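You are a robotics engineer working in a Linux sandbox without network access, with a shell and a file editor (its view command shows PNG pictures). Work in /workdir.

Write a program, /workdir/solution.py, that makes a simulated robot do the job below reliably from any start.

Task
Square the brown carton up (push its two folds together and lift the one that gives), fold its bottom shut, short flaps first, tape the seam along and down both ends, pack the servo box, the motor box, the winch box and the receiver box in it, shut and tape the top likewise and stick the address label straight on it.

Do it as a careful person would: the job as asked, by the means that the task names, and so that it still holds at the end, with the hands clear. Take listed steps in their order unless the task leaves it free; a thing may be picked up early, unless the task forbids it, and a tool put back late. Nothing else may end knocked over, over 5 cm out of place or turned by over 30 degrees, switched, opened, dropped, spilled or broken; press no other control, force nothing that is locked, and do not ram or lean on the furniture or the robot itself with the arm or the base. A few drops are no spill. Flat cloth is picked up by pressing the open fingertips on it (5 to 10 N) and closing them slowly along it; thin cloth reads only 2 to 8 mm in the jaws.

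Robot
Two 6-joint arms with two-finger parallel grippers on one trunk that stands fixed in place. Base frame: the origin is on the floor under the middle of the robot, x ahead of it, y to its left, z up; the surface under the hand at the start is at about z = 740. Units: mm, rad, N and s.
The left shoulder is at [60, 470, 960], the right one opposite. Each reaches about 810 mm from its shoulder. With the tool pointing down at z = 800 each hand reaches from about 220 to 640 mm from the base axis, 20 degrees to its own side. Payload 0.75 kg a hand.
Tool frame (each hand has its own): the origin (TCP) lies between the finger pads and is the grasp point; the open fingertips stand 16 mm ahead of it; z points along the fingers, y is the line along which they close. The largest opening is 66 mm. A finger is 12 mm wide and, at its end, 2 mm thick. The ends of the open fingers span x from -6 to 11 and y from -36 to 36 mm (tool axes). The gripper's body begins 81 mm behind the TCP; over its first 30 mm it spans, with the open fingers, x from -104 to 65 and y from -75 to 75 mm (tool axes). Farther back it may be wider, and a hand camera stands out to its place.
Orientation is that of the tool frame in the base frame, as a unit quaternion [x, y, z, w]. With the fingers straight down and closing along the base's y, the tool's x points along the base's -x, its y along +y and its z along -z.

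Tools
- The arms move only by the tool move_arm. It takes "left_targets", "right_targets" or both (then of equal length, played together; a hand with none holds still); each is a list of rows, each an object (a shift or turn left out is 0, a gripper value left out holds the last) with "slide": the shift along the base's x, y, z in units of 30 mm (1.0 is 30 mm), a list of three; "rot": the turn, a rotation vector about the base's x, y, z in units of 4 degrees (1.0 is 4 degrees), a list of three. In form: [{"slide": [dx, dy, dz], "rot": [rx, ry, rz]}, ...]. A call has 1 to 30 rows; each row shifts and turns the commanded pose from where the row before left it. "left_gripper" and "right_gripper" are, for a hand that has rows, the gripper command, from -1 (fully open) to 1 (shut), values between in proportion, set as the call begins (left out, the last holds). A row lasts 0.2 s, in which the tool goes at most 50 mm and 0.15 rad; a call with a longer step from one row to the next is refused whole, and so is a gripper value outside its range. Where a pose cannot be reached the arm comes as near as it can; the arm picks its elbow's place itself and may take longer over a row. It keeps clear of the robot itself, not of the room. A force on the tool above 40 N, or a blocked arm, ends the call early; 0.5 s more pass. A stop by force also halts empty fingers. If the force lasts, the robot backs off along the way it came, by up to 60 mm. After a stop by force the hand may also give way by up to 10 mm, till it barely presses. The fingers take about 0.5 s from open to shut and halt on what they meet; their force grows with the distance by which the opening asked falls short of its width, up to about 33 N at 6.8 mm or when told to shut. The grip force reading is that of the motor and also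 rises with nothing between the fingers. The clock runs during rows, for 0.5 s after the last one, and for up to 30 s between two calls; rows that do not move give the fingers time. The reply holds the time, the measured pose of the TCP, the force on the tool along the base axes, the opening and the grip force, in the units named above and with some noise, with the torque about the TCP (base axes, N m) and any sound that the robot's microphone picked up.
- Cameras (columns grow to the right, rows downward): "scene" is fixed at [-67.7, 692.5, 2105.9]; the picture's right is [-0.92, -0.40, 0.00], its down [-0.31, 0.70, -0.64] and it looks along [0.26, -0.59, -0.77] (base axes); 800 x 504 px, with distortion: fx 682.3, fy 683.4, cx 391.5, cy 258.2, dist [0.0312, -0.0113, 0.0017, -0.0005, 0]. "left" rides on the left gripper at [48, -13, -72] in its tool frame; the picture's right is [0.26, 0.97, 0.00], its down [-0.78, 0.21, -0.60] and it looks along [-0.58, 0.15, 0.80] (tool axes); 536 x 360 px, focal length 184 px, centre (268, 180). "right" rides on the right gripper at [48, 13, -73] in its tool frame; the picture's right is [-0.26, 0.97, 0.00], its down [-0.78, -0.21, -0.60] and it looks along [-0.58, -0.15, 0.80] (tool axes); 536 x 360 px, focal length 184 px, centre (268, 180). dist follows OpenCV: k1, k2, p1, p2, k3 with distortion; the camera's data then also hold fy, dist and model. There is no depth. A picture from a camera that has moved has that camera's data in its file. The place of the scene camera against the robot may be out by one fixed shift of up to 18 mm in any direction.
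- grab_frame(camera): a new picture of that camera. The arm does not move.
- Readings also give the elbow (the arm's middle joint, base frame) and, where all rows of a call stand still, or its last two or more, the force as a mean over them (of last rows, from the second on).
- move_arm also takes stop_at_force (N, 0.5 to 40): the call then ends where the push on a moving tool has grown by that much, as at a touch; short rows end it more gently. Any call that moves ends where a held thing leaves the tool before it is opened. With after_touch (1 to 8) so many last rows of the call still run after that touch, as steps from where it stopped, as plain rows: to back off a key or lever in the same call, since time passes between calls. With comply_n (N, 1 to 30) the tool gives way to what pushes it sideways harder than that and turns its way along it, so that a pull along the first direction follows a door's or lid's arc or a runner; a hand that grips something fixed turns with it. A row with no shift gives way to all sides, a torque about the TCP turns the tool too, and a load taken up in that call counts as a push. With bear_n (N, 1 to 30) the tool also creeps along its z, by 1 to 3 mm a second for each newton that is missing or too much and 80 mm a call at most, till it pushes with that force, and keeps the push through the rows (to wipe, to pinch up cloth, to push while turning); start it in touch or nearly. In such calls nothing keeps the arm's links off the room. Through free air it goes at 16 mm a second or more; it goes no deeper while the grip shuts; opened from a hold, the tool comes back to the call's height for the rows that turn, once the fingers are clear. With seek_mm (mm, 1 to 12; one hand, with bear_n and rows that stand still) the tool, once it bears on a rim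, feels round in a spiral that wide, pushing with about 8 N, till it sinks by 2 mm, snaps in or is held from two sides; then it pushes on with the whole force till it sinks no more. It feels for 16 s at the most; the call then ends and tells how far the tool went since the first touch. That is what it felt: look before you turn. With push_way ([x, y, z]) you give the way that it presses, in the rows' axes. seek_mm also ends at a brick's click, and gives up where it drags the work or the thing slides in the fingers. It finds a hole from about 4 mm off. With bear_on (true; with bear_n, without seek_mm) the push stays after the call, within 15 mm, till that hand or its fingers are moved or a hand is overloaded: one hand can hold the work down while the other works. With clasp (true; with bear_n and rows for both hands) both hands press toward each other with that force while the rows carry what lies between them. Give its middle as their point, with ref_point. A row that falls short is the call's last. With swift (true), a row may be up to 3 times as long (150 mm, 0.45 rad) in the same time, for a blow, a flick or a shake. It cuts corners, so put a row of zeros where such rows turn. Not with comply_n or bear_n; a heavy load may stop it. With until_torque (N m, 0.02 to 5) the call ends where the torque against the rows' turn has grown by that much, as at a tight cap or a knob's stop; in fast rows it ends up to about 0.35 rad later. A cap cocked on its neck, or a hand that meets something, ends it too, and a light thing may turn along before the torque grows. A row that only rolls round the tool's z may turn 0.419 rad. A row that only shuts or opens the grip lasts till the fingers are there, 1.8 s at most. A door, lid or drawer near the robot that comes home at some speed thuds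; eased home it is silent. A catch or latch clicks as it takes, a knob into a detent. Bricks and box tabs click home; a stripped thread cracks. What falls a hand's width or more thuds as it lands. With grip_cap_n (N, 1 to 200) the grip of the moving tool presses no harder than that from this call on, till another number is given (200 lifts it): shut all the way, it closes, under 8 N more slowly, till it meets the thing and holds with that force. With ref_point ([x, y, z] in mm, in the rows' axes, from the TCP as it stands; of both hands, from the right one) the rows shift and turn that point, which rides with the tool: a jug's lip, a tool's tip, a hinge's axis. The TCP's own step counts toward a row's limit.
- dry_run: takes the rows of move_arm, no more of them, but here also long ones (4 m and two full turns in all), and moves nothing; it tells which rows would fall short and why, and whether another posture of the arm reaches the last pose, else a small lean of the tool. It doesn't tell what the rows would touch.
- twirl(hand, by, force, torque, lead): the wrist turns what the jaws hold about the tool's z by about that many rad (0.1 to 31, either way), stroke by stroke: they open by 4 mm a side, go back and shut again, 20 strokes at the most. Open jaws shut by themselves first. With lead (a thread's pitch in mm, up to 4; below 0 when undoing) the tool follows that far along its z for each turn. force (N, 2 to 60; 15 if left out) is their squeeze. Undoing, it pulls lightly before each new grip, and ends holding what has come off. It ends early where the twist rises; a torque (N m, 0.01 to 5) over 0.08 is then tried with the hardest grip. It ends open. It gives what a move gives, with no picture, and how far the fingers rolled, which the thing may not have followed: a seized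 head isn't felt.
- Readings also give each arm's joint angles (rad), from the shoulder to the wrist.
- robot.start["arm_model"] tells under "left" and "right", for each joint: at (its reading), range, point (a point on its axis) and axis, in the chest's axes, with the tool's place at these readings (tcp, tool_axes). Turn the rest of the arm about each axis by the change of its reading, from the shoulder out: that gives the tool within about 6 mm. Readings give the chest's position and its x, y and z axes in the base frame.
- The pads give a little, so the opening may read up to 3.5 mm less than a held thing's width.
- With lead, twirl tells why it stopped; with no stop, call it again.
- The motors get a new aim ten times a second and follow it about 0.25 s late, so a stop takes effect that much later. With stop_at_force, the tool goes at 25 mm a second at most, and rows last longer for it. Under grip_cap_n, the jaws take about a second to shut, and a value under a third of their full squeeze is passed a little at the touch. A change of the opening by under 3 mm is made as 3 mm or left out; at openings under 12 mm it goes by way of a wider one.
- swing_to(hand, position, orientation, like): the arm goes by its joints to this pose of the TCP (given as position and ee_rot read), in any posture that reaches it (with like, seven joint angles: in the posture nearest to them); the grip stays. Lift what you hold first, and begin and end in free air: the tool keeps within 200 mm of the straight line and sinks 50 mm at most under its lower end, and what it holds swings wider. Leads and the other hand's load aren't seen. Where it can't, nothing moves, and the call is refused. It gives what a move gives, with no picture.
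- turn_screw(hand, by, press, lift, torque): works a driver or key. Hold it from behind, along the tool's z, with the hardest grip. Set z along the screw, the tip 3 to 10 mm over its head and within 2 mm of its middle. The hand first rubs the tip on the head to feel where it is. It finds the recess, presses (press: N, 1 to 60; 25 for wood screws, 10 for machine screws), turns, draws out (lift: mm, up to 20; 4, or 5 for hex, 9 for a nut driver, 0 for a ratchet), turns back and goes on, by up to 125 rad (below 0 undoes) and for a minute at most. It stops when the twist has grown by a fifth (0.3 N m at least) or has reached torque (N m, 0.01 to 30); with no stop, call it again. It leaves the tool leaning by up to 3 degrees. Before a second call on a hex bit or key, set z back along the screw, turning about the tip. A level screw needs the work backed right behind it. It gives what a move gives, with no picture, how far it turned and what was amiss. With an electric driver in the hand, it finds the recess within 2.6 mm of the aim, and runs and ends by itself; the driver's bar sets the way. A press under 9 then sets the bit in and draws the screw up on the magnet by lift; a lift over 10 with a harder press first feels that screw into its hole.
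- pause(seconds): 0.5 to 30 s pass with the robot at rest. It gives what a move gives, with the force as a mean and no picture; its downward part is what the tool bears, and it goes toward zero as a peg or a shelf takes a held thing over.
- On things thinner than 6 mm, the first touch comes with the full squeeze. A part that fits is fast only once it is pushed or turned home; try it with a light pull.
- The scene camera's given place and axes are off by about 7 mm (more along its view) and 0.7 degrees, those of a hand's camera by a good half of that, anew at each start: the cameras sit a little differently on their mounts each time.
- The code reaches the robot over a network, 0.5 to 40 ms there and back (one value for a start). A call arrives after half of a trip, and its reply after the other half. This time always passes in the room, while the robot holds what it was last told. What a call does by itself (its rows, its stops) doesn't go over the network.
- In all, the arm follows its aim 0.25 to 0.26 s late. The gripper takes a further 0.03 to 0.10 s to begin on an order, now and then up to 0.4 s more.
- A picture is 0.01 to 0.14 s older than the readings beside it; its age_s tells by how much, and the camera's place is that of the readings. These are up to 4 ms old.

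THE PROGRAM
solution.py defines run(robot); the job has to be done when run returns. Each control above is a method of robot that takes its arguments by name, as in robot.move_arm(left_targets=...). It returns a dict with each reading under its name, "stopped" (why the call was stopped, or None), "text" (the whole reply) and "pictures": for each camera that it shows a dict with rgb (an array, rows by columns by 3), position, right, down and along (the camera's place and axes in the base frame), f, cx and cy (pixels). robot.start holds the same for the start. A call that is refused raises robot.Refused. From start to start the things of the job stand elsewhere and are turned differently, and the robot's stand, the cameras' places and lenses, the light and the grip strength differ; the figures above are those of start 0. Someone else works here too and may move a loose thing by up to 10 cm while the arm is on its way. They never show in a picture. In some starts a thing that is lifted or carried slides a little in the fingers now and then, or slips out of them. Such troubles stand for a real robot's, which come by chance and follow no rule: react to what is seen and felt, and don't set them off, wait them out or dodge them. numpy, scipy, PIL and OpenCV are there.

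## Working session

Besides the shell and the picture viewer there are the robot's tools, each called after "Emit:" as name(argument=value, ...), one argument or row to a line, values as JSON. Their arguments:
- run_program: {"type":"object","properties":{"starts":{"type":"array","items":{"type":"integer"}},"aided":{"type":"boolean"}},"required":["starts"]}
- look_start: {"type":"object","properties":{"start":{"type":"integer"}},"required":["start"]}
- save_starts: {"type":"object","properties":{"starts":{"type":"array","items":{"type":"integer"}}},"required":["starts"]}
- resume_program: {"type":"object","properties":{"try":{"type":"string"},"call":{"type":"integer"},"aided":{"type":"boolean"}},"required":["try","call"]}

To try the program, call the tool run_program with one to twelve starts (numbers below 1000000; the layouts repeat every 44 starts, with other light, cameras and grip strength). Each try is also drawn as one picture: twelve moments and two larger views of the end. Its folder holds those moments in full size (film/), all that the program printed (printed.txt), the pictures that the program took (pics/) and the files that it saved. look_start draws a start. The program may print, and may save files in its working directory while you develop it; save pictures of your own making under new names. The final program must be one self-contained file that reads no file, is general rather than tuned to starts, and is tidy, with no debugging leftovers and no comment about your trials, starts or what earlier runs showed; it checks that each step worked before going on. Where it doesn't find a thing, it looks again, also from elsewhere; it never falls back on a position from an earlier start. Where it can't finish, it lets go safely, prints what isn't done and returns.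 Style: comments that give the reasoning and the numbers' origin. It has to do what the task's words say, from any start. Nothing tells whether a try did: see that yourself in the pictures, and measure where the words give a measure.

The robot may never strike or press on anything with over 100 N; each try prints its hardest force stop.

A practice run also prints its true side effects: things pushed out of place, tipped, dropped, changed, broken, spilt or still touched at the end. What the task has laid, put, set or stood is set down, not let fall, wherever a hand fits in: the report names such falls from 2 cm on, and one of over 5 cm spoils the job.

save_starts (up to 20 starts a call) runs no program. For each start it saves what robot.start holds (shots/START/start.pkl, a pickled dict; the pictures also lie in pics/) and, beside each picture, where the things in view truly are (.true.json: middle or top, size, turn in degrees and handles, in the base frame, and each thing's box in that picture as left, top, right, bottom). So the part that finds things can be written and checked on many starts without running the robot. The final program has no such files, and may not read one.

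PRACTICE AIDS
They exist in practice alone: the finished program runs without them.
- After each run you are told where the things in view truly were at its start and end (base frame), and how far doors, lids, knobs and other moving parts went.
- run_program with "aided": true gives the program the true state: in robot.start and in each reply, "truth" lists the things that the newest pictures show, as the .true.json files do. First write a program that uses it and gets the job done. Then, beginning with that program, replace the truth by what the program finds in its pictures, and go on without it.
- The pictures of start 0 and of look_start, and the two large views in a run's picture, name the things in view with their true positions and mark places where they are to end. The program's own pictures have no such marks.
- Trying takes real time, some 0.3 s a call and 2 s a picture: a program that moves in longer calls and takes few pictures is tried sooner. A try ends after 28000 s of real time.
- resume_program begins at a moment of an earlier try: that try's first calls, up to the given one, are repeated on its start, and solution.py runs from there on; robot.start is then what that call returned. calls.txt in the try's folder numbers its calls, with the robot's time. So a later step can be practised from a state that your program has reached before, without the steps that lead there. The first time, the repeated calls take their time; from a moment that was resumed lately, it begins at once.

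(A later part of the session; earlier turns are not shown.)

```bash
cd /workdir && ls && wc -l src/*.py && cat src/p5_eye.py
```

```text
cal1.py
cal2.py
k1.py
k10.py
k11.py
k2.py
k3.py
k4.py
k5.py
k6.py
k7.py
k8.py
k9.py
lay.py
m1.py
m10.py
m11.py
m2.py
m3.py
m4.py
m5.py
m6.py
m7.py
m8.py
m9.py
m9b.py
mont.py
offs.pkl
old
pics
poses.pkl
runs
short.sh
shots
solution.py
src
start0
survey.pkl
v
zoom.py
    17 src/dv.py
   164 src/lib.py
   168 src/p1_geom.py
   151 src/p2_arm.py
   136 src/p3_room.py
   212 src/p4_plan.py
   285 src/p5_eye.py
   172 src/p6_things.py
   750 src/p7_job.py
    19 src/vis0.py
  2074 total

# ---------------------------------------------------------------- seeing

# Colours as red, green and blue, where the grey table has 1 in each.
PAINTS = {'table': (1, 1, 1), 'card': (1.22, 0.98, 0.69), 'wood': (1.4, 1.18, 0.88), 'dark': (0.3, 0.3, 0.3),
          'white': (1.6, 1.6, 1.6), 'orange': (1.05, 0.66, 0.26), 'red': (1.2, 0.42, 0.38), 'blue': (0.5, 0.72, 1.1),
          'green': (0.5, 0.85, 0.52), 'yellow': (1.45, 1.22, 0.3)}
PAINT = {name: k for k, name in enumerate(PAINTS)}
# Brightness and two colour differences. Shadows on grey change the first alone.
CHANNELS = np.array([[1 / 3, 1 / 3, 1 / 3], [1, -1, 0], [0, 1, -1]])
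LOOKS = np.array(list(PAINTS.values())) @ CHANNELS.T


def nudge(x):
    """A small motion from three shifts in mm and three turns in degrees."""
    return Pose(x[:3], turn(x[3:6] * RAD))


class Unknown:
    """Numbers that the pictures are to tell; each begins at 0 and may be off by about its spread."""

    def __init__(self, spread):
        self.spread = np.array(spread, float)
        self.x = np.zeros(len(self.spread))

    def varied(self, function):
        """What the function gives with each free number raised by a little, in turn."""
        found = []
        for k in np.flatnonzero(self.spread):
            self.x[k] += LITTLE
            found.append(function())
            self.x[k] -= LITTLE
        return found


LITTLE = 0.01


class Solid:
    """A convex body of one colour."""

    def __init__(self, corners, paint):
        self.corners, self.paint = np.array(corners, float), PAINT[paint]
        planes = ConvexHull(self.corners).equations
        self.planes = planes[np.unique(planes.round(3) + 0.0, axis=0, return_index=True)[1]]
        on = np.abs(self.corners @ self.planes[:, :3].T + self.planes[:, 3]) < 0.02
        self.edges = np.array([self.corners[[i, j]] for i in range(len(on)) for j in range(i) if (on[i] & on[j]).sum() > 1])


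def cuboid(low, high, paint):
    return Solid(list(product(*zip(low, high))), paint)


class Thing(Unknown):
    """Solids that move as one, about a first guess of their pose."""

    def __init__(self, solids, guess, spread=(0,) * 6):
        super().__init__(spread)
        self.solids, self.guess = solids, guess

    @property
    def pose(self):
        return Pose(self.guess.p + self.x[:3], turn(self.x[3:6] * RAD) @ self.guess.R)

    def poses(self):
        return [self.pose] * len(self.solids)

    def move(self, motion):
        self.guess = motion @ self.pose
        self.x[:6] = 0


def stacked(things):
    """Axes and places of all the things' solids."""
    poses = [pose for thing in things for pose in thing.poses()]
    return np.array([pose.R for pose in poses]), np.array([pose.p for pose in poses])


class View:
    """A picture without distortion or colour cast. `camera` gives its pose from the `unknowns`."""

    def __init__(self, picture, grey, camera, unknowns=()):
        rgb = np.asarray(picture['rgb'], np.float32)
        self.f, self.centre = picture['f'], vec(picture['cx'], picture['cy'])
        if picture.get('dist') is not None:
            ideal, real = ([[self.f, 0, self.centre[0]], [0, fy, self.centre[1]], [0, 0, 1]] for fy in (self.f, picture['fy']))
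            rgb = cv2.undistort(rgb, np.array(real), np.array(picture['dist'], float), None, np.array(ideal))
        self.image = (rgb / grey @ CHANNELS.T).astype(np.float32)
        self.camera, self.unknowns = camera, list(unknowns)
        self.clear = np.zeros(rgb.shape[:2], np.float32)      # 0 where the robot is in the way
        self.clear[3:-3, 3:-3] = 1

    def pixels(self, points, camera=None):
        local = (camera or self.camera()).local(points)
        return self.f * local[..., :2] / np.maximum(local[..., 2:], 1) + self.centre

    def blank(self, image, points, camera, grow=0):
        """Sets all within the outline round these points to 0."""
        outline = cv2.convexHull(np.clip(self.pixels(points, camera), -5000, 5000).round().astype(np.int32))
        cv2.fillConvexPoly(image, outline, 0)
        cv2.polylines(image, [outline], True, 0, 2 * grow + 1)

    def hide_balls(self, balls):
        camera = self.camera()
        ring = np.array([rz(a)[0] for a in np.arange(8) * np.pi / 4]) * 1.1
        for *middle, radius in balls[camera.local(balls[:, :3])[:, 2] > balls[:, 3]]:
            self.blank(self.clear, middle + ring @ frame(middle - camera.p, x=camera.R[:, 0]).T * (radius + 3), camera)

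    def likeness(self, paint):
        """How much each pixel has this colour, from 0 to 1. Glare makes colours paler."""
        image = cv2.blur(self.image, (3, 3))
        tint = image[..., 1:] / (image[..., :1] + 0.04)
        own = (LOOKS[paint, 1:] / LOOKS[paint, 0]).astype(np.float32)
        if not own.any():
            return np.clip(image[..., 0] / LOOKS[paint, 0], 0, 1) ** 2 * (np.abs(tint).sum(-1) < 0.25)
        strength = np.linalg.norm(own)
        nearest = np.clip(tint @ own / strength ** 2, 0.75, 1.25)[..., None] * own
        return np.exp(-((tint - nearest) ** 2).sum(-1) / (0.02 + 0.22 * strength) ** 2)

    def cast(self, things, pixels):
        """Depth, solid (or -1) and face normal of what shows at these pixels."""
        camera = self.camera()
        rays = np.column_stack([(pixels - self.centre) / self.f, np.ones(len(pixels))]) @ np.linalg.inv(camera.R)
        depth, which, normal = np.full(len(rays), np.inf), np.full(len(rays), -1), np.zeros((len(rays), 3))
        solids = [pair for thing in things for pair in zip(thing.solids, thing.poses())]
        for k, (solid, pose) in enumerate(solids):
            normals = solid.planes[:, :3] @ pose.R.T
            slope = normals @ rays.T + 1e-12
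            t = -(solid.planes[:, 3] + normals @ (camera.p - pose.p))[:, None] / slope
            entries = np.where(slope < 0, t, -np.inf)
            entry = entries.max(0)
            hit = (entry > 0) & (entry < depth) & (entry < np.where(slope > 0, t, np.inf).min(0))
            depth[hit], which[hit], normal[hit] = entry[hit], k, normals[entries[:, hit].argmax(0)]
        return depth, which, normal


def sampled(image, pixels):
    """The image between its pixels; 0 outside."""
    flat = np.clip(pixels.reshape(-1, 2), -9, 2000).astype(np.float32)
    flat = np.resize(flat, (len(flat) // 1000 + 1, 1000, 2))
    values = cv2.remap(image, flat, None, cv2.INTER_LINEAR).reshape(-1, *image.shape[2:])
    return values[:pixels[..., 0].size].reshape(pixels.shape[:-1] + image.shape[2:])


class Edges:
    """Points on those edges of the things that should show in a view, and how the picture changes across them."""

    def __init__(self, view, things, sought, reach):
        self.view, camera = view, view.camera()
        solids = [solid for thing in things for solid in thing.solids]
        self.owner = np.array([k for k, thing in enumerate(things) for _ in thing.solids])
        R, p = stacked(things)
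        index = np.concatenate([[k] * len(s.edges) for k, s in enumerate(solids) if things[self.owner[k]] in sought])
        ends = np.concatenate([s.edges for k, s in enumerate(solids) if things[self.owner[k]] in sought])
        # A point for every 6 pixels of an edge, but no nearer together than 4 mm.
        world = ends @ R[index].transpose(0, 2, 1) + p[index, None]
        apart_px = np.linalg.norm(np.diff(view.pixels(world), axis=1)[:, 0], axis=1)
        counts = np.minimum(apart_px / 6, np.linalg.norm(ends[:, 1] - ends[:, 0], axis=1) / 4).round().astype(int)
        edge = np.repeat(np.arange(len(ends)), counts)
        part = (np.arange(len(edge)) - np.repeat(np.cumsum(counts) - counts, counts) + 0.5) / counts[edge]
        self.solid, self.local = index[edge], ends[edge, 0] + part[:, None] * (ends[edge, 1] - ends[edge, 0])
        points = self.points(R, p)
        self.at, self.depth = view.pixels(points), camera.local(points)[:, 2]
        along = view.pixels(points + 0.01 * (world[edge, 1] - world[edge, 0])) - self.at
        self.across = along[:, ::-1] * (1, -1) / (np.linalg.norm(along, axis=1, keepdims=True) + 1e-9)
        self.keep((self.depth > 20) & (sampled(view.clear, self.at) > 0.99))

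        # What lies on either side tells whether an edge shows, and as a change of colour or of shade alone.
        here, a, b = (view.cast(things, self.at + side * self.across) for side in (0, -1.2, 1.2))
        paints = np.array([solid.paint for solid in solids] + [PAINT['table']])
        self.change = LOOKS[paints[b[1]]] - LOOKS[paints[a[1]]]
        self.change[np.abs(self.change[:, 1:]).sum(1) > 0.3, 0] = 0
        self.plain = ~self.change.any(1)
        stepped = np.abs(np.minimum(a[0], 5000) - np.minimum(b[0], 5000)) > 15 + 0.05 * self.depth
        creased = (a[1] >= 0) & (b[1] >= 0) & (((a[2] * b[2]).sum(1) < 0.7) | stepped)
        self.keep((here[0] > self.depth - 2) & (~self.plain | creased & (reach < 8)))

        self.offsets = np.arange(-reach, reach + 1.0)
        line = self.at[:, None] + np.arange(-reach - 2, reach + 3)[:, None] * self.across[:, None]
        beside = self.across[:, None, ::-1] * (1.5, -1.5)
        profile = sum(sampled(view.image, line + k * beside) for k in (-1, 0, 1)) / 3
        slope = (profile[:, 3:-1] - profile[:, 1:-3] + (profile[:, 4:] - profile[:, :-4]) / 2) / 1.5
        light = np.clip((profile[:, 4:, 0] + profile[:, :-4, 0]) / 2, 0.35, 1.0)
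        expected = self.change / ((self.change ** 2).sum(1, keepdims=True) + 1e-9)
        self.strength = np.where(self.plain[:, None], np.abs(slope[..., 0]) * 2, (slope @ expected[..., None])[..., 0]) / light
        clear = sampled(view.clear, line)
        self.strength *= (clear[:, 4:] > 0.99) & (clear[:, :-4] > 0.99)

    def keep(self, wanted):
        for name in ('solid', 'local', 'at', 'depth', 'across', 'change', 'plain'):
            if hasattr(self, name):
                setattr(self, name, getattr(self, name)[wanted])

    def points(self, R, p):
        return (R[self.solid] @ self.local[..., None])[..., 0] + p[self.solid]

    def place(self, R, p, camera):
        """How far across each point has moved since the picture was read."""
        return ((self.view.pixels(self.points(R, p), camera) - self.at) * self.across).sum(1)

    def match(self, place, width):
        """How far each point is from the likeliest edge within about `width` pixels, and how distinct that edge is."""
        before, peak, after = self.strength[:, :-2], self.strength[:, 1:-1], self.strength[:, 2:]
        miss = self.offsets[1:-1] + 0.5 * (before - after) / np.minimum(before + after - 2 * peak, -1e-6) - place[:, None]
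        distinct = np.clip((peak - 0.12) / 0.35, 0, 1) * (peak >= before) * (peak > after)
        trust = distinct / (1 + (miss / width) ** 2) ** 2
        best = np.arange(len(miss)), (trust * np.sqrt(np.clip(peak, 0, 1))).argmax(1)
        return np.where(trust[best] > 0, miss[best], 0), trust[best]


def fit(views, things, sought, widths=(8, 4, 2, 1.2)):
    """Moves the sought things and the views' unknowns till the edges match, looking ever less far (pixels).

    Gives for each sought thing how many of its colour edges' points should show, and what part of them does.
    """
    unknowns = list({id(u): u for u in [*sought, *(u for view in views for u in view.unknowns)]}.values())
    free = [(u, k) for u in unknowns for k in np.flatnonzero(u.spread)]
    columns = {id(u): [j for j, (owner, _) in enumerate(free) if owner is u] for u in unknowns}
    prior = np.array([u.spread[k] ** -2 for u, k in free])
    for width in widths:
        edges = [Edges(view, things, sought, int(2 * width + 2)) for view in views]
        for _ in range(4):
            normal, pull = np.diag(prior), -prior * [u.x[k] for u, k in free]
            R, p = stacked(things)
            moved = [pair for thing in sought for pair in thing.varied(lambda: stacked(things))]
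            for edge in edges:
                view, camera = edge.view, edge.view.camera()
                place = edge.place(R, p, camera)
                miss, trust = edge.match(place, width)
                cameras = [c for u in view.unknowns for c in u.varied(view.camera)]
                J = (np.array([edge.place(*pair, camera) for pair in moved] + [edge.place(R, p, c) for c in cameras]) - place) / LITTLE
                # Neighbouring points err alike, and the shapes are true to about a millimetre.
                weight = trust * np.where(edge.plain, 0.3, 1) / (0.5 + width + (1.5 * view.f / edge.depth) ** 2) / 2
                own = [j for u in [*sought, *view.unknowns] for j in columns[id(u)]]
                normal[np.ix_(own, own)] += J * weight @ J.T
                pull[own] += J @ (weight * miss)
            for (u, k), step in zip(free, np.linalg.solve(normal, pull)):
                u.x[k] += step
    R, p = stacked(things)
    tally = np.zeros((len(things), 2))
    for edge in edges:
        trust = edge.match(edge.place(R, p, edge.view.camera()), 2 + edge.view.f / edge.depth[:, None])[1]
        np.add.at(tally, edge.owner[edge.solid], np.column_stack([~edge.plain, (trust > 0.25) & ~edge.plain]))
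    return [(shown, found / max(shown, 1)) for shown, found in (tally[things.index(thing)] for thing in sought)]


def search(views, things, thing, shifts, turns):
    """Tries the thing at all these shifts and turns about the upright, and moves it to where its colour shows best."""
    parts = [(solid, pose) for solid, pose in zip(thing.solids, thing.poses()) if solid.paint != PAINT['dark']]
    paints = {solid.paint for solid, _ in parts}
    rng = np.random.default_rng(0)
    inside = np.vstack([pose(rng.dirichlet([0.15] * len(solid.corners), 100 // len(parts)) @ solid.corners) for solid, pose in parts])
    middle = inside.mean(0)
    # The colour has to end where the thing does.
    rim = inside[ConvexHull(inside[:, :2]).vertices]
    outside = np.vstack([rim, (rim + np.roll(rim, 1, 0)) / 2])
    outside += 22 * (outside - middle) * (1, 1, 0) / np.linalg.norm((outside - middle)[:, :2], axis=1, keepdims=True)
    points = (np.vstack([inside, outside]) - middle).astype(np.float32)
    weights = np.r_[[1 / len(inside)] * len(inside), [-0.4 / len(outside)] * len(outside)]
    scores = np.zeros((len(turns), len(shifts)))
    for view in views:
        camera = view.camera()
        like = np.max([view.likeness(paint) for paint in paints], axis=0)
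        pro, contra = view.clear.copy(), view.clear.copy()
        for other in things:
            for solid, pose in zip(other.solids, other.poses()) if other is not thing else ():
                corners = pose(solid.corners)
                if camera.local(corners)[:, 2].min() > 20:
                    if any(np.abs(LOOKS[solid.paint, 1:] - LOOKS[paint, 1:]).sum() < 0.15 for paint in paints):
                        view.blank(pro, corners, camera)
                    if np.linalg.norm(corners - camera.p, axis=1).min() < np.linalg.norm(middle - camera.p) - 40:
                        view.blank(contra, corners, camera)
        evidence = cv2.blur((like * pro - 0.5 * (1 - like) * contra).astype(np.float32), (3, 3))
        places = camera.local(middle + shifts).astype(np.float32)[:, None]
        for k, angle in enumerate(turns):
            local = places + points @ (rz(angle).T @ camera.R).astype(np.float32)
            scores[k] += sampled(evidence, view.f * local[..., :2] / np.maximum(local[..., 2:], 1) + view.centre.astype(np.float32)) @ weights
    k, j = np.unravel_index(scores.argmax(), scores.shape)
    thing.move(placed(middle, rz(turns[k]), middle + shifts[j]))
    return scores[k, j]


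def patch(x, y, step):
    """Shifts along the table, up to x and y either way."""
    return np.array([(u, v, 0) for u in np.arange(-(x // step), x // step + 1) for v in np.arange(-(y // step), y // step + 1)]) * step
```

```bash
cd /workdir && cat src/p6_things.py && cat src/dv.py && cat m5.py
```

```text
# ---------------------------------------------------------------- the things' shapes

def drum(middle, radius, low, high, paint):
    ring = [(middle[0] + radius * np.cos(a), middle[1] + radius * np.sin(a)) for a in np.arange(20) * np.pi / 10]
    return Solid([(x, y, z) for x, y in ring for z in (low, high)], paint)


def centred(size, paint):
    return cuboid(-np.array(size) / 2, np.array(size) / 2, paint)


def finger(side, width):
    """The front 46 mm of a finger, a wedge with a knife edge, as its pictures show it."""
    corners = [(x, 0, 16) for x in (-2.4, 8)] + [(x, y, -30) for x in (-18, 16.7) for y in (4.2, 21.9)]
    return (np.array(corners) + Y * width / 2) * (1, side, 1)


# Sizes and colours of the goods, each lying with its long side along y.
BOXES = {'servo': ((48, 66, 32), 'blue'), 'motor': ((44, 68, 40), 'red'),
         'winch': ((46, 64, 36), 'green'), 'receiver': ((44, 60, 24), 'yellow')}
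BOARD = (190, 200, 9)
LABEL = vec(114, 76)
# The feeder in the frame of the label that lies on it.
FEEDER = [cuboid((-57, -38, -0.5), (57, 38, 0), 'white'), cuboid((-33, -60, -75), (85, 60, -1), 'dark')]
# The tape gun lying on its side: origin in its middle, x toward the roller, z up.
GUN = [drum((40, 7.5), 55, -24, 24, 'orange'), drum((40, 7.5), 36, -25, 26, 'red'),
       cuboid((-154, -29, -15), (-22, -8, 15), 'red')]
ON_TABLE = vec(1, 1, 0, 0, 0, 0.3)      # a spread for what can only slide and turn


class CartonThing(Thing):
    """The carton with its shear and its flaps' angles as further unknowns."""

    FLAPS = list(product(WALLS, ('top', 'bottom')))
    PLATES = [cuboid((0, -length / 2, -CARD / 2), (height, length / 2, CARD / 2), 'card')
              for _, length, height in Carton(Pose()).plates().values()]

    def __init__(self, carton, spread=(0,) * 6, shear=0, flaps=None):
        super().__init__(self.PLATES, Pose(carton.middle), [*spread, shear] + [(flaps or {}).get(f, 0) for f in self.FLAPS])
        self.first = Carton(self.guess.inv() @ carton.pose, carton.shear, carton.folds)

    @property
    def carton(self):
        first = self.first
        folds = {flap: first.folds.get(flap, 0) + x * RAD for flap, x in zip(self.FLAPS, self.x[7:])}
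        return Carton(self.pose @ first.pose, first.shear + self.x[6] * RAD, folds)

    def poses(self):
        return [pose for pose, _, _ in self.carton.plates().values()]


# ---------------------------------------------------------------- the cameras

def nominal_mount(hand):
    s = SIDE[hand]
    return Pose((48.3, -12.75 * s, -72.6), frame((-0.577, 0.153 * s, 0.802), x=(0.256 * s, 0.967, 0)))


def table_grey(pictures):
    """The table's colour in a camera: of all that is neither dark nor glaring, it is the bluest wide patch."""
    rgb = np.concatenate([cv2.blur(p['rgb'], (5, 5))[::4, ::4].reshape(-1, 3) for p in pictures]).astype(float) + 1
    light = rgb.mean(1)
    rgb = rgb[(light > 0.5 * np.percentile(light, 80)) & (rgb.max(1) < 240)]
    blueness = rgb[:, 2] / rgb[:, 0]
    low, high = np.percentile(blueness, (80, 95))
    return np.median(rgb[(blueness >= low) & (blueness <= high)], axis=0)


class Eyes:
    """The three cameras, with the errors of their places and of the joints' readings."""

    def __init__(self, body):
        self.body = body
        self.grey = {}
        self.offsets = {hand: Unknown([2.0] * 6) for hand in SIDE}
        self.mounts = {hand: Unknown([3] * 3 + [0] * 3) for hand in SIDE}
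        self.scene = Unknown([12] * 3 + [0.6] * 3)

    def mount(self, hand):
        """The camera in the tool frame. It turns about the fingertips, which the pictures pin down."""
        return Pose(TIP) @ nudge(self.mounts[hand].x) @ Pose(-TIP) @ nominal_mount(hand)

    def shoot(self, name):
        """A picture, with the arms as they stood."""
        return name, self.body.robot.grab_frame(camera=name)['pictures'][name], [copy(arm) for arm in self.body.arms]

    def view(self, name, picture, arms):
        if name == 'scene':
            given = Pose(picture['position'], np.column_stack([picture[k] for k in ('right', 'down', 'along')]))
            view = View(picture, self.grey[name], lambda: given @ nudge(self.scene.x), [self.scene])
        else:
            q, offset = next(arm.q for arm in arms if arm.hand == name), self.offsets[name]
            stray = Unknown([0.8] * 3 + [0.13] * 3)      # what play and sag leave over
            view = View(picture, self.grey[name],
                        lambda: forward(name, q + offset.x * RAD) @ nudge(stray.x) @ self.mount(name),
                        [stray, offset, self.mounts[name]])
        camera = view.camera()
        for arm in arms:
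            balls = arm_balls(arm.hand, arm.q + self.offsets[arm.hand].x * RAD, round(arm.width))
            view.hide_balls(balls[len(hand_balls(0)):] if arm.hand == name else balls)
            for side in (1, -1) if arm.hand == name else ():
                root = [(x, side * (arm.width / 2 + y), z) for x, y, z in
                        ((19, 42, -42), (-26, 6, -62), (-26, 45, -62), (15, 6, -66), (19, 45, -62))]
                view.blank(view.clear, (camera @ self.mount(name).inv())(np.vstack([finger(side, arm.width), root])), camera, 4)
        return view

    def learn_mount(self, hand, pictures):
        """Finds the camera's shift from the open fingers, which alone stay dark in all its pictures."""
        fingers = Thing([Solid(finger(side, OPEN), 'dark') for side in (1, -1)], Pose())
        for solid in fingers.solids:
            solid.edges = solid.edges[solid.edges[..., 2].max(1) > 0]
        picture = dict(pictures[0], rgb=np.percentile([p['rgb'] for p in pictures], 75, axis=0))
        fit([View(picture, self.grey[hand], lambda: self.mount(hand), [self.mounts[hand]])], [fingers], [fingers], (12, 6, 3, 1.5))
        self.mounts[hand].spread = vec(0, 0, 0, 0.25, 0.25, 0.25)


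# Postures that look at the table from many sides, picked so that together they tell each joint's error.
SURVEY = {'left': [(0.2, 0.8, 1.0, 1.1, 1.5, 2.3), (0.5, 0.7, 1.1, 0.6, 1.6, 0.4), (1.5, 0.6, 1.2, -0.7, 1.1, 1.6),
                   (1.3, 0.2, 2.1, -1.3, 0.7, -1.2), (0.7, 0.0, 2.2, 1.6, 0.6, 0.3), (0.3, 0.5, 1.4, 0.6, 1.2, -2.0)],
          'right': [(0.0, -0.1, 2.4, 1.1, 1.1, 0.3), (1.6, -0.3, 2.7, -1.2, 1.1, 0.3), (1.2, 0.8, 0.9, -0.7, 1.6, -0.6),
                    (1.5, 0.9, 1.0, -1.0, 1.9, -2.0), (0.3, 0.7, 1.0, 0.3, 1.7, -2.5), (0.3, 0.6, 1.2, 0.1, 1.6, -1.5),
                    (-0.2, -0.5, 2.7, 0.9, 0.7, -2.0)]}
PARKED = {'left': vec(-0.5, -0.5, 2.1, 0, 1.2, 0), 'right': vec(-0.2, -0.5, 2.1, 0, 1.2, 0)}
# Before anything is found: the height of the things on the table, the leaflet behind them and the wall on the right.
UNSEEN_ROOM = [span(Pose(), (150, -900, 600), (1000, 900, 830)), span(Pose(), (-400, -1200, 400), (1200, -680, 2000)),
               span(Pose((610, 0, TABLE), ry(25 * RAD)), (0, -600, 0), (300, 200, 320))]


def survey(body, eyes):
    shots = []
    body.hands({arm: OPEN for arm in body.arms})
    for arm in body.arms:
        travel(body, arm, PARKED[arm.hand], UNSEEN_ROOM, margin=45, step=45)
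    for arm in body.arms:
        shots.append(eyes.shoot('scene'))
        for q in SURVEY[arm.hand]:
            travel(body, arm, vec(*q), UNSEEN_ROOM, margin=45, step=45)
            shots.append(eyes.shoot(arm.hand))
        shots.append(eyes.shoot('scene'))
        travel(body, arm, PARKED[arm.hand], UNSEEN_ROOM, margin=45, step=45)
    return shots


def calibrate(eyes, shots):
    """Finds the things in the survey's pictures, and with them the errors of the joints and cameras."""
    for name in ('scene', *SIDE):
        pictures = [picture for camera, picture, _ in shots if camera == name]
        eyes.grey[name] = table_grey(pictures)
        if name in SIDE:
            eyes.learn_mount(name, pictures)
    views = [eyes.view(*shot) for shot in shots]
    # The flat carton is wide enough to be found while the cameras are still centimetres off.
    carton = CartonThing(Carton(Pose((430, -150, TABLE)), 3 * RAD), 25 * ON_TABLE, shear=1)
    things = [carton]
    search(views, things, carton, patch(160, 200, 20), np.arange(-24, 25, 8) * RAD)
    fit(views, things, things, (20, 14, 8, 4))
    views = [eyes.view(*shot) for shot in shots]

    def add(solids, place, shifts, turns):
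        things.append(Thing(solids, Pose(place), 15 * ON_TABLE))
        search(views, things, things[-1], shifts, np.array(turns) * RAD)
        fit(views, things, things[-1:], (6, 3))

    add([centred(BOARD, 'wood')], (390, 130, TABLE + BOARD[2] / 2), patch(160, 220, 14), range(-30, 31, 10))
    board = things[-1].pose.p
    for size, paint in BOXES.values():
        add([centred(size, paint)], board + Z * (size[2] + BOARD[2]) / 2, patch(120, 120, 8), range(-75, 91, 15))
    add(FEEDER, vec(board[0] + 185, board[1] - 20, TABLE + 75), patch(80, 120, 10), range(-30, 31, 10))
    add(GUN, vec(500, -550, TABLE + 29), patch(220, 200, 14), range(-50, 61, 10))
    shown = fit(views, things, things, (5, 3, 2, 1.2))
    return things, shown, views
# drawing helpers for development
def draw(view,things,sought=None,scale=2,width=1.5,crop=None,tag=''):
    rgb=view.image@np.linalg.inv(CHANNELS).T; im=np.clip(rgb*120,0,255)[:,:,::-1].astype('u1').copy()
    im[view.clear==0]=im[view.clear==0]*0.8+vec(40,0,20)
    im=cv2.resize(im,None,fx=scale,fy=scale,interpolation=cv2.INTER_CUBIC)
    e=Edges(view,things,sought or things,5); miss,trust=e.match(np.zeros(len(e.at)),width)
    for a,t,pl in zip(e.at,trust,e.plain):
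        c=((255,255,0) if pl else (0,255,0)) if t>.25 else ((255,0,255) if pl else (0,0,255))
        cv2.circle(im,tuple((((a+.5)*scale-.5)*16).astype(int)),14,c,-1,cv2.LINE_AA,4)
    if crop:
        m=(np.median(e.at,0) if len(e.at) else view.centre)*scale; H,W=im.shape[:2]
        x=int(np.clip(m[0]-crop[0]/2,0,max(0,W-crop[0]))); y=int(np.clip(m[1]-crop[1]/2,0,max(0,H-crop[1]))); im=im[y:y+crop[1],x:x+crop[0]].copy()
    cv2.putText(im,str(tag),(4,14),0,.5,(0,255,255)); return im
def sheet(ims,cols,out='v/a.png'):
    H=max(m.shape[0] for m in ims);W=max(m.shape[1] for m in ims); O=np.zeros(((len(ims)+cols-1)//cols*H,cols*W,3),'u1')
    for i,m in enumerate(ims): O[i//cols*H:i//cols*H+m.shape[0],i%cols*W:i%cols*W+m.shape[1]]=m
    cv2.imwrite(out if out.startswith('/') else '/workdir/'+out,O)
import sys,glob; sys.path.insert(0,'src'); from lib import *
def shots_of(f):
    S,T=load(f); out=[]
    for n,p,a in S:
        arms=[]
        for d in a: x=Arm(d['hand']); vars(x).update(d); arms.append(x)
        out.append((n,dict(p,rgb=cv2.imdecode(p['rgb'],1)),arms))
    return out,T
NAMES=['brown carton','goods board']+[n+' box' for n in GOODS]+['address label','red tape gun']
if __name__=='__main__':
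  for f in sorted(glob.glob('runs/089_*/survey.pkl')):
    st=int(f.split('start')[1].split('/')[0])
    if sys.argv[1:] and str(st) not in sys.argv[1:]: continue
    shots,T=shots_of(f); eyes=Eyes(None); t0=time.time(); th,shown,V=calibrate(eyes,shots); s=''
    for t,n,(cnt,part) in zip(th,NAMES,shown):
        P=t.carton.pose if n=='brown carton' else t.pose; tr=T.get(n)
        s+=f" {n.split()[-2][:2] if 'box' in n else n.split()[-1][:2]}"+(I(np.r_[(P.p-tr['centre'])[:2],(P.yaw/RAD-tr['yaw']-(0 if 'gun' in n else 90)+90)%180-90]) if tr else '?')+f'{part*100:.0f}'
    print(st,s,f'W{th[0].carton.shear/RAD:.1f} {time.time()-t0:.0f}s',flush=True)
    pickle.dump(({h:eyes.offsets[h].x for h in SIDE},{h:eyes.mounts[h].x for h in SIDE},eyes.scene.x,eyes.grey,[(t.pose,t.x) for t in th]),open(f[:-10]+'cal.pkl','wb'))
    if sys.argv[1:]: sheet([draw(v,th,scale=1) for v in V if v.f<200]+[draw(v,th,scale=1.2,crop=(536,360)) for v in V if v.f>200][:2],3)
```

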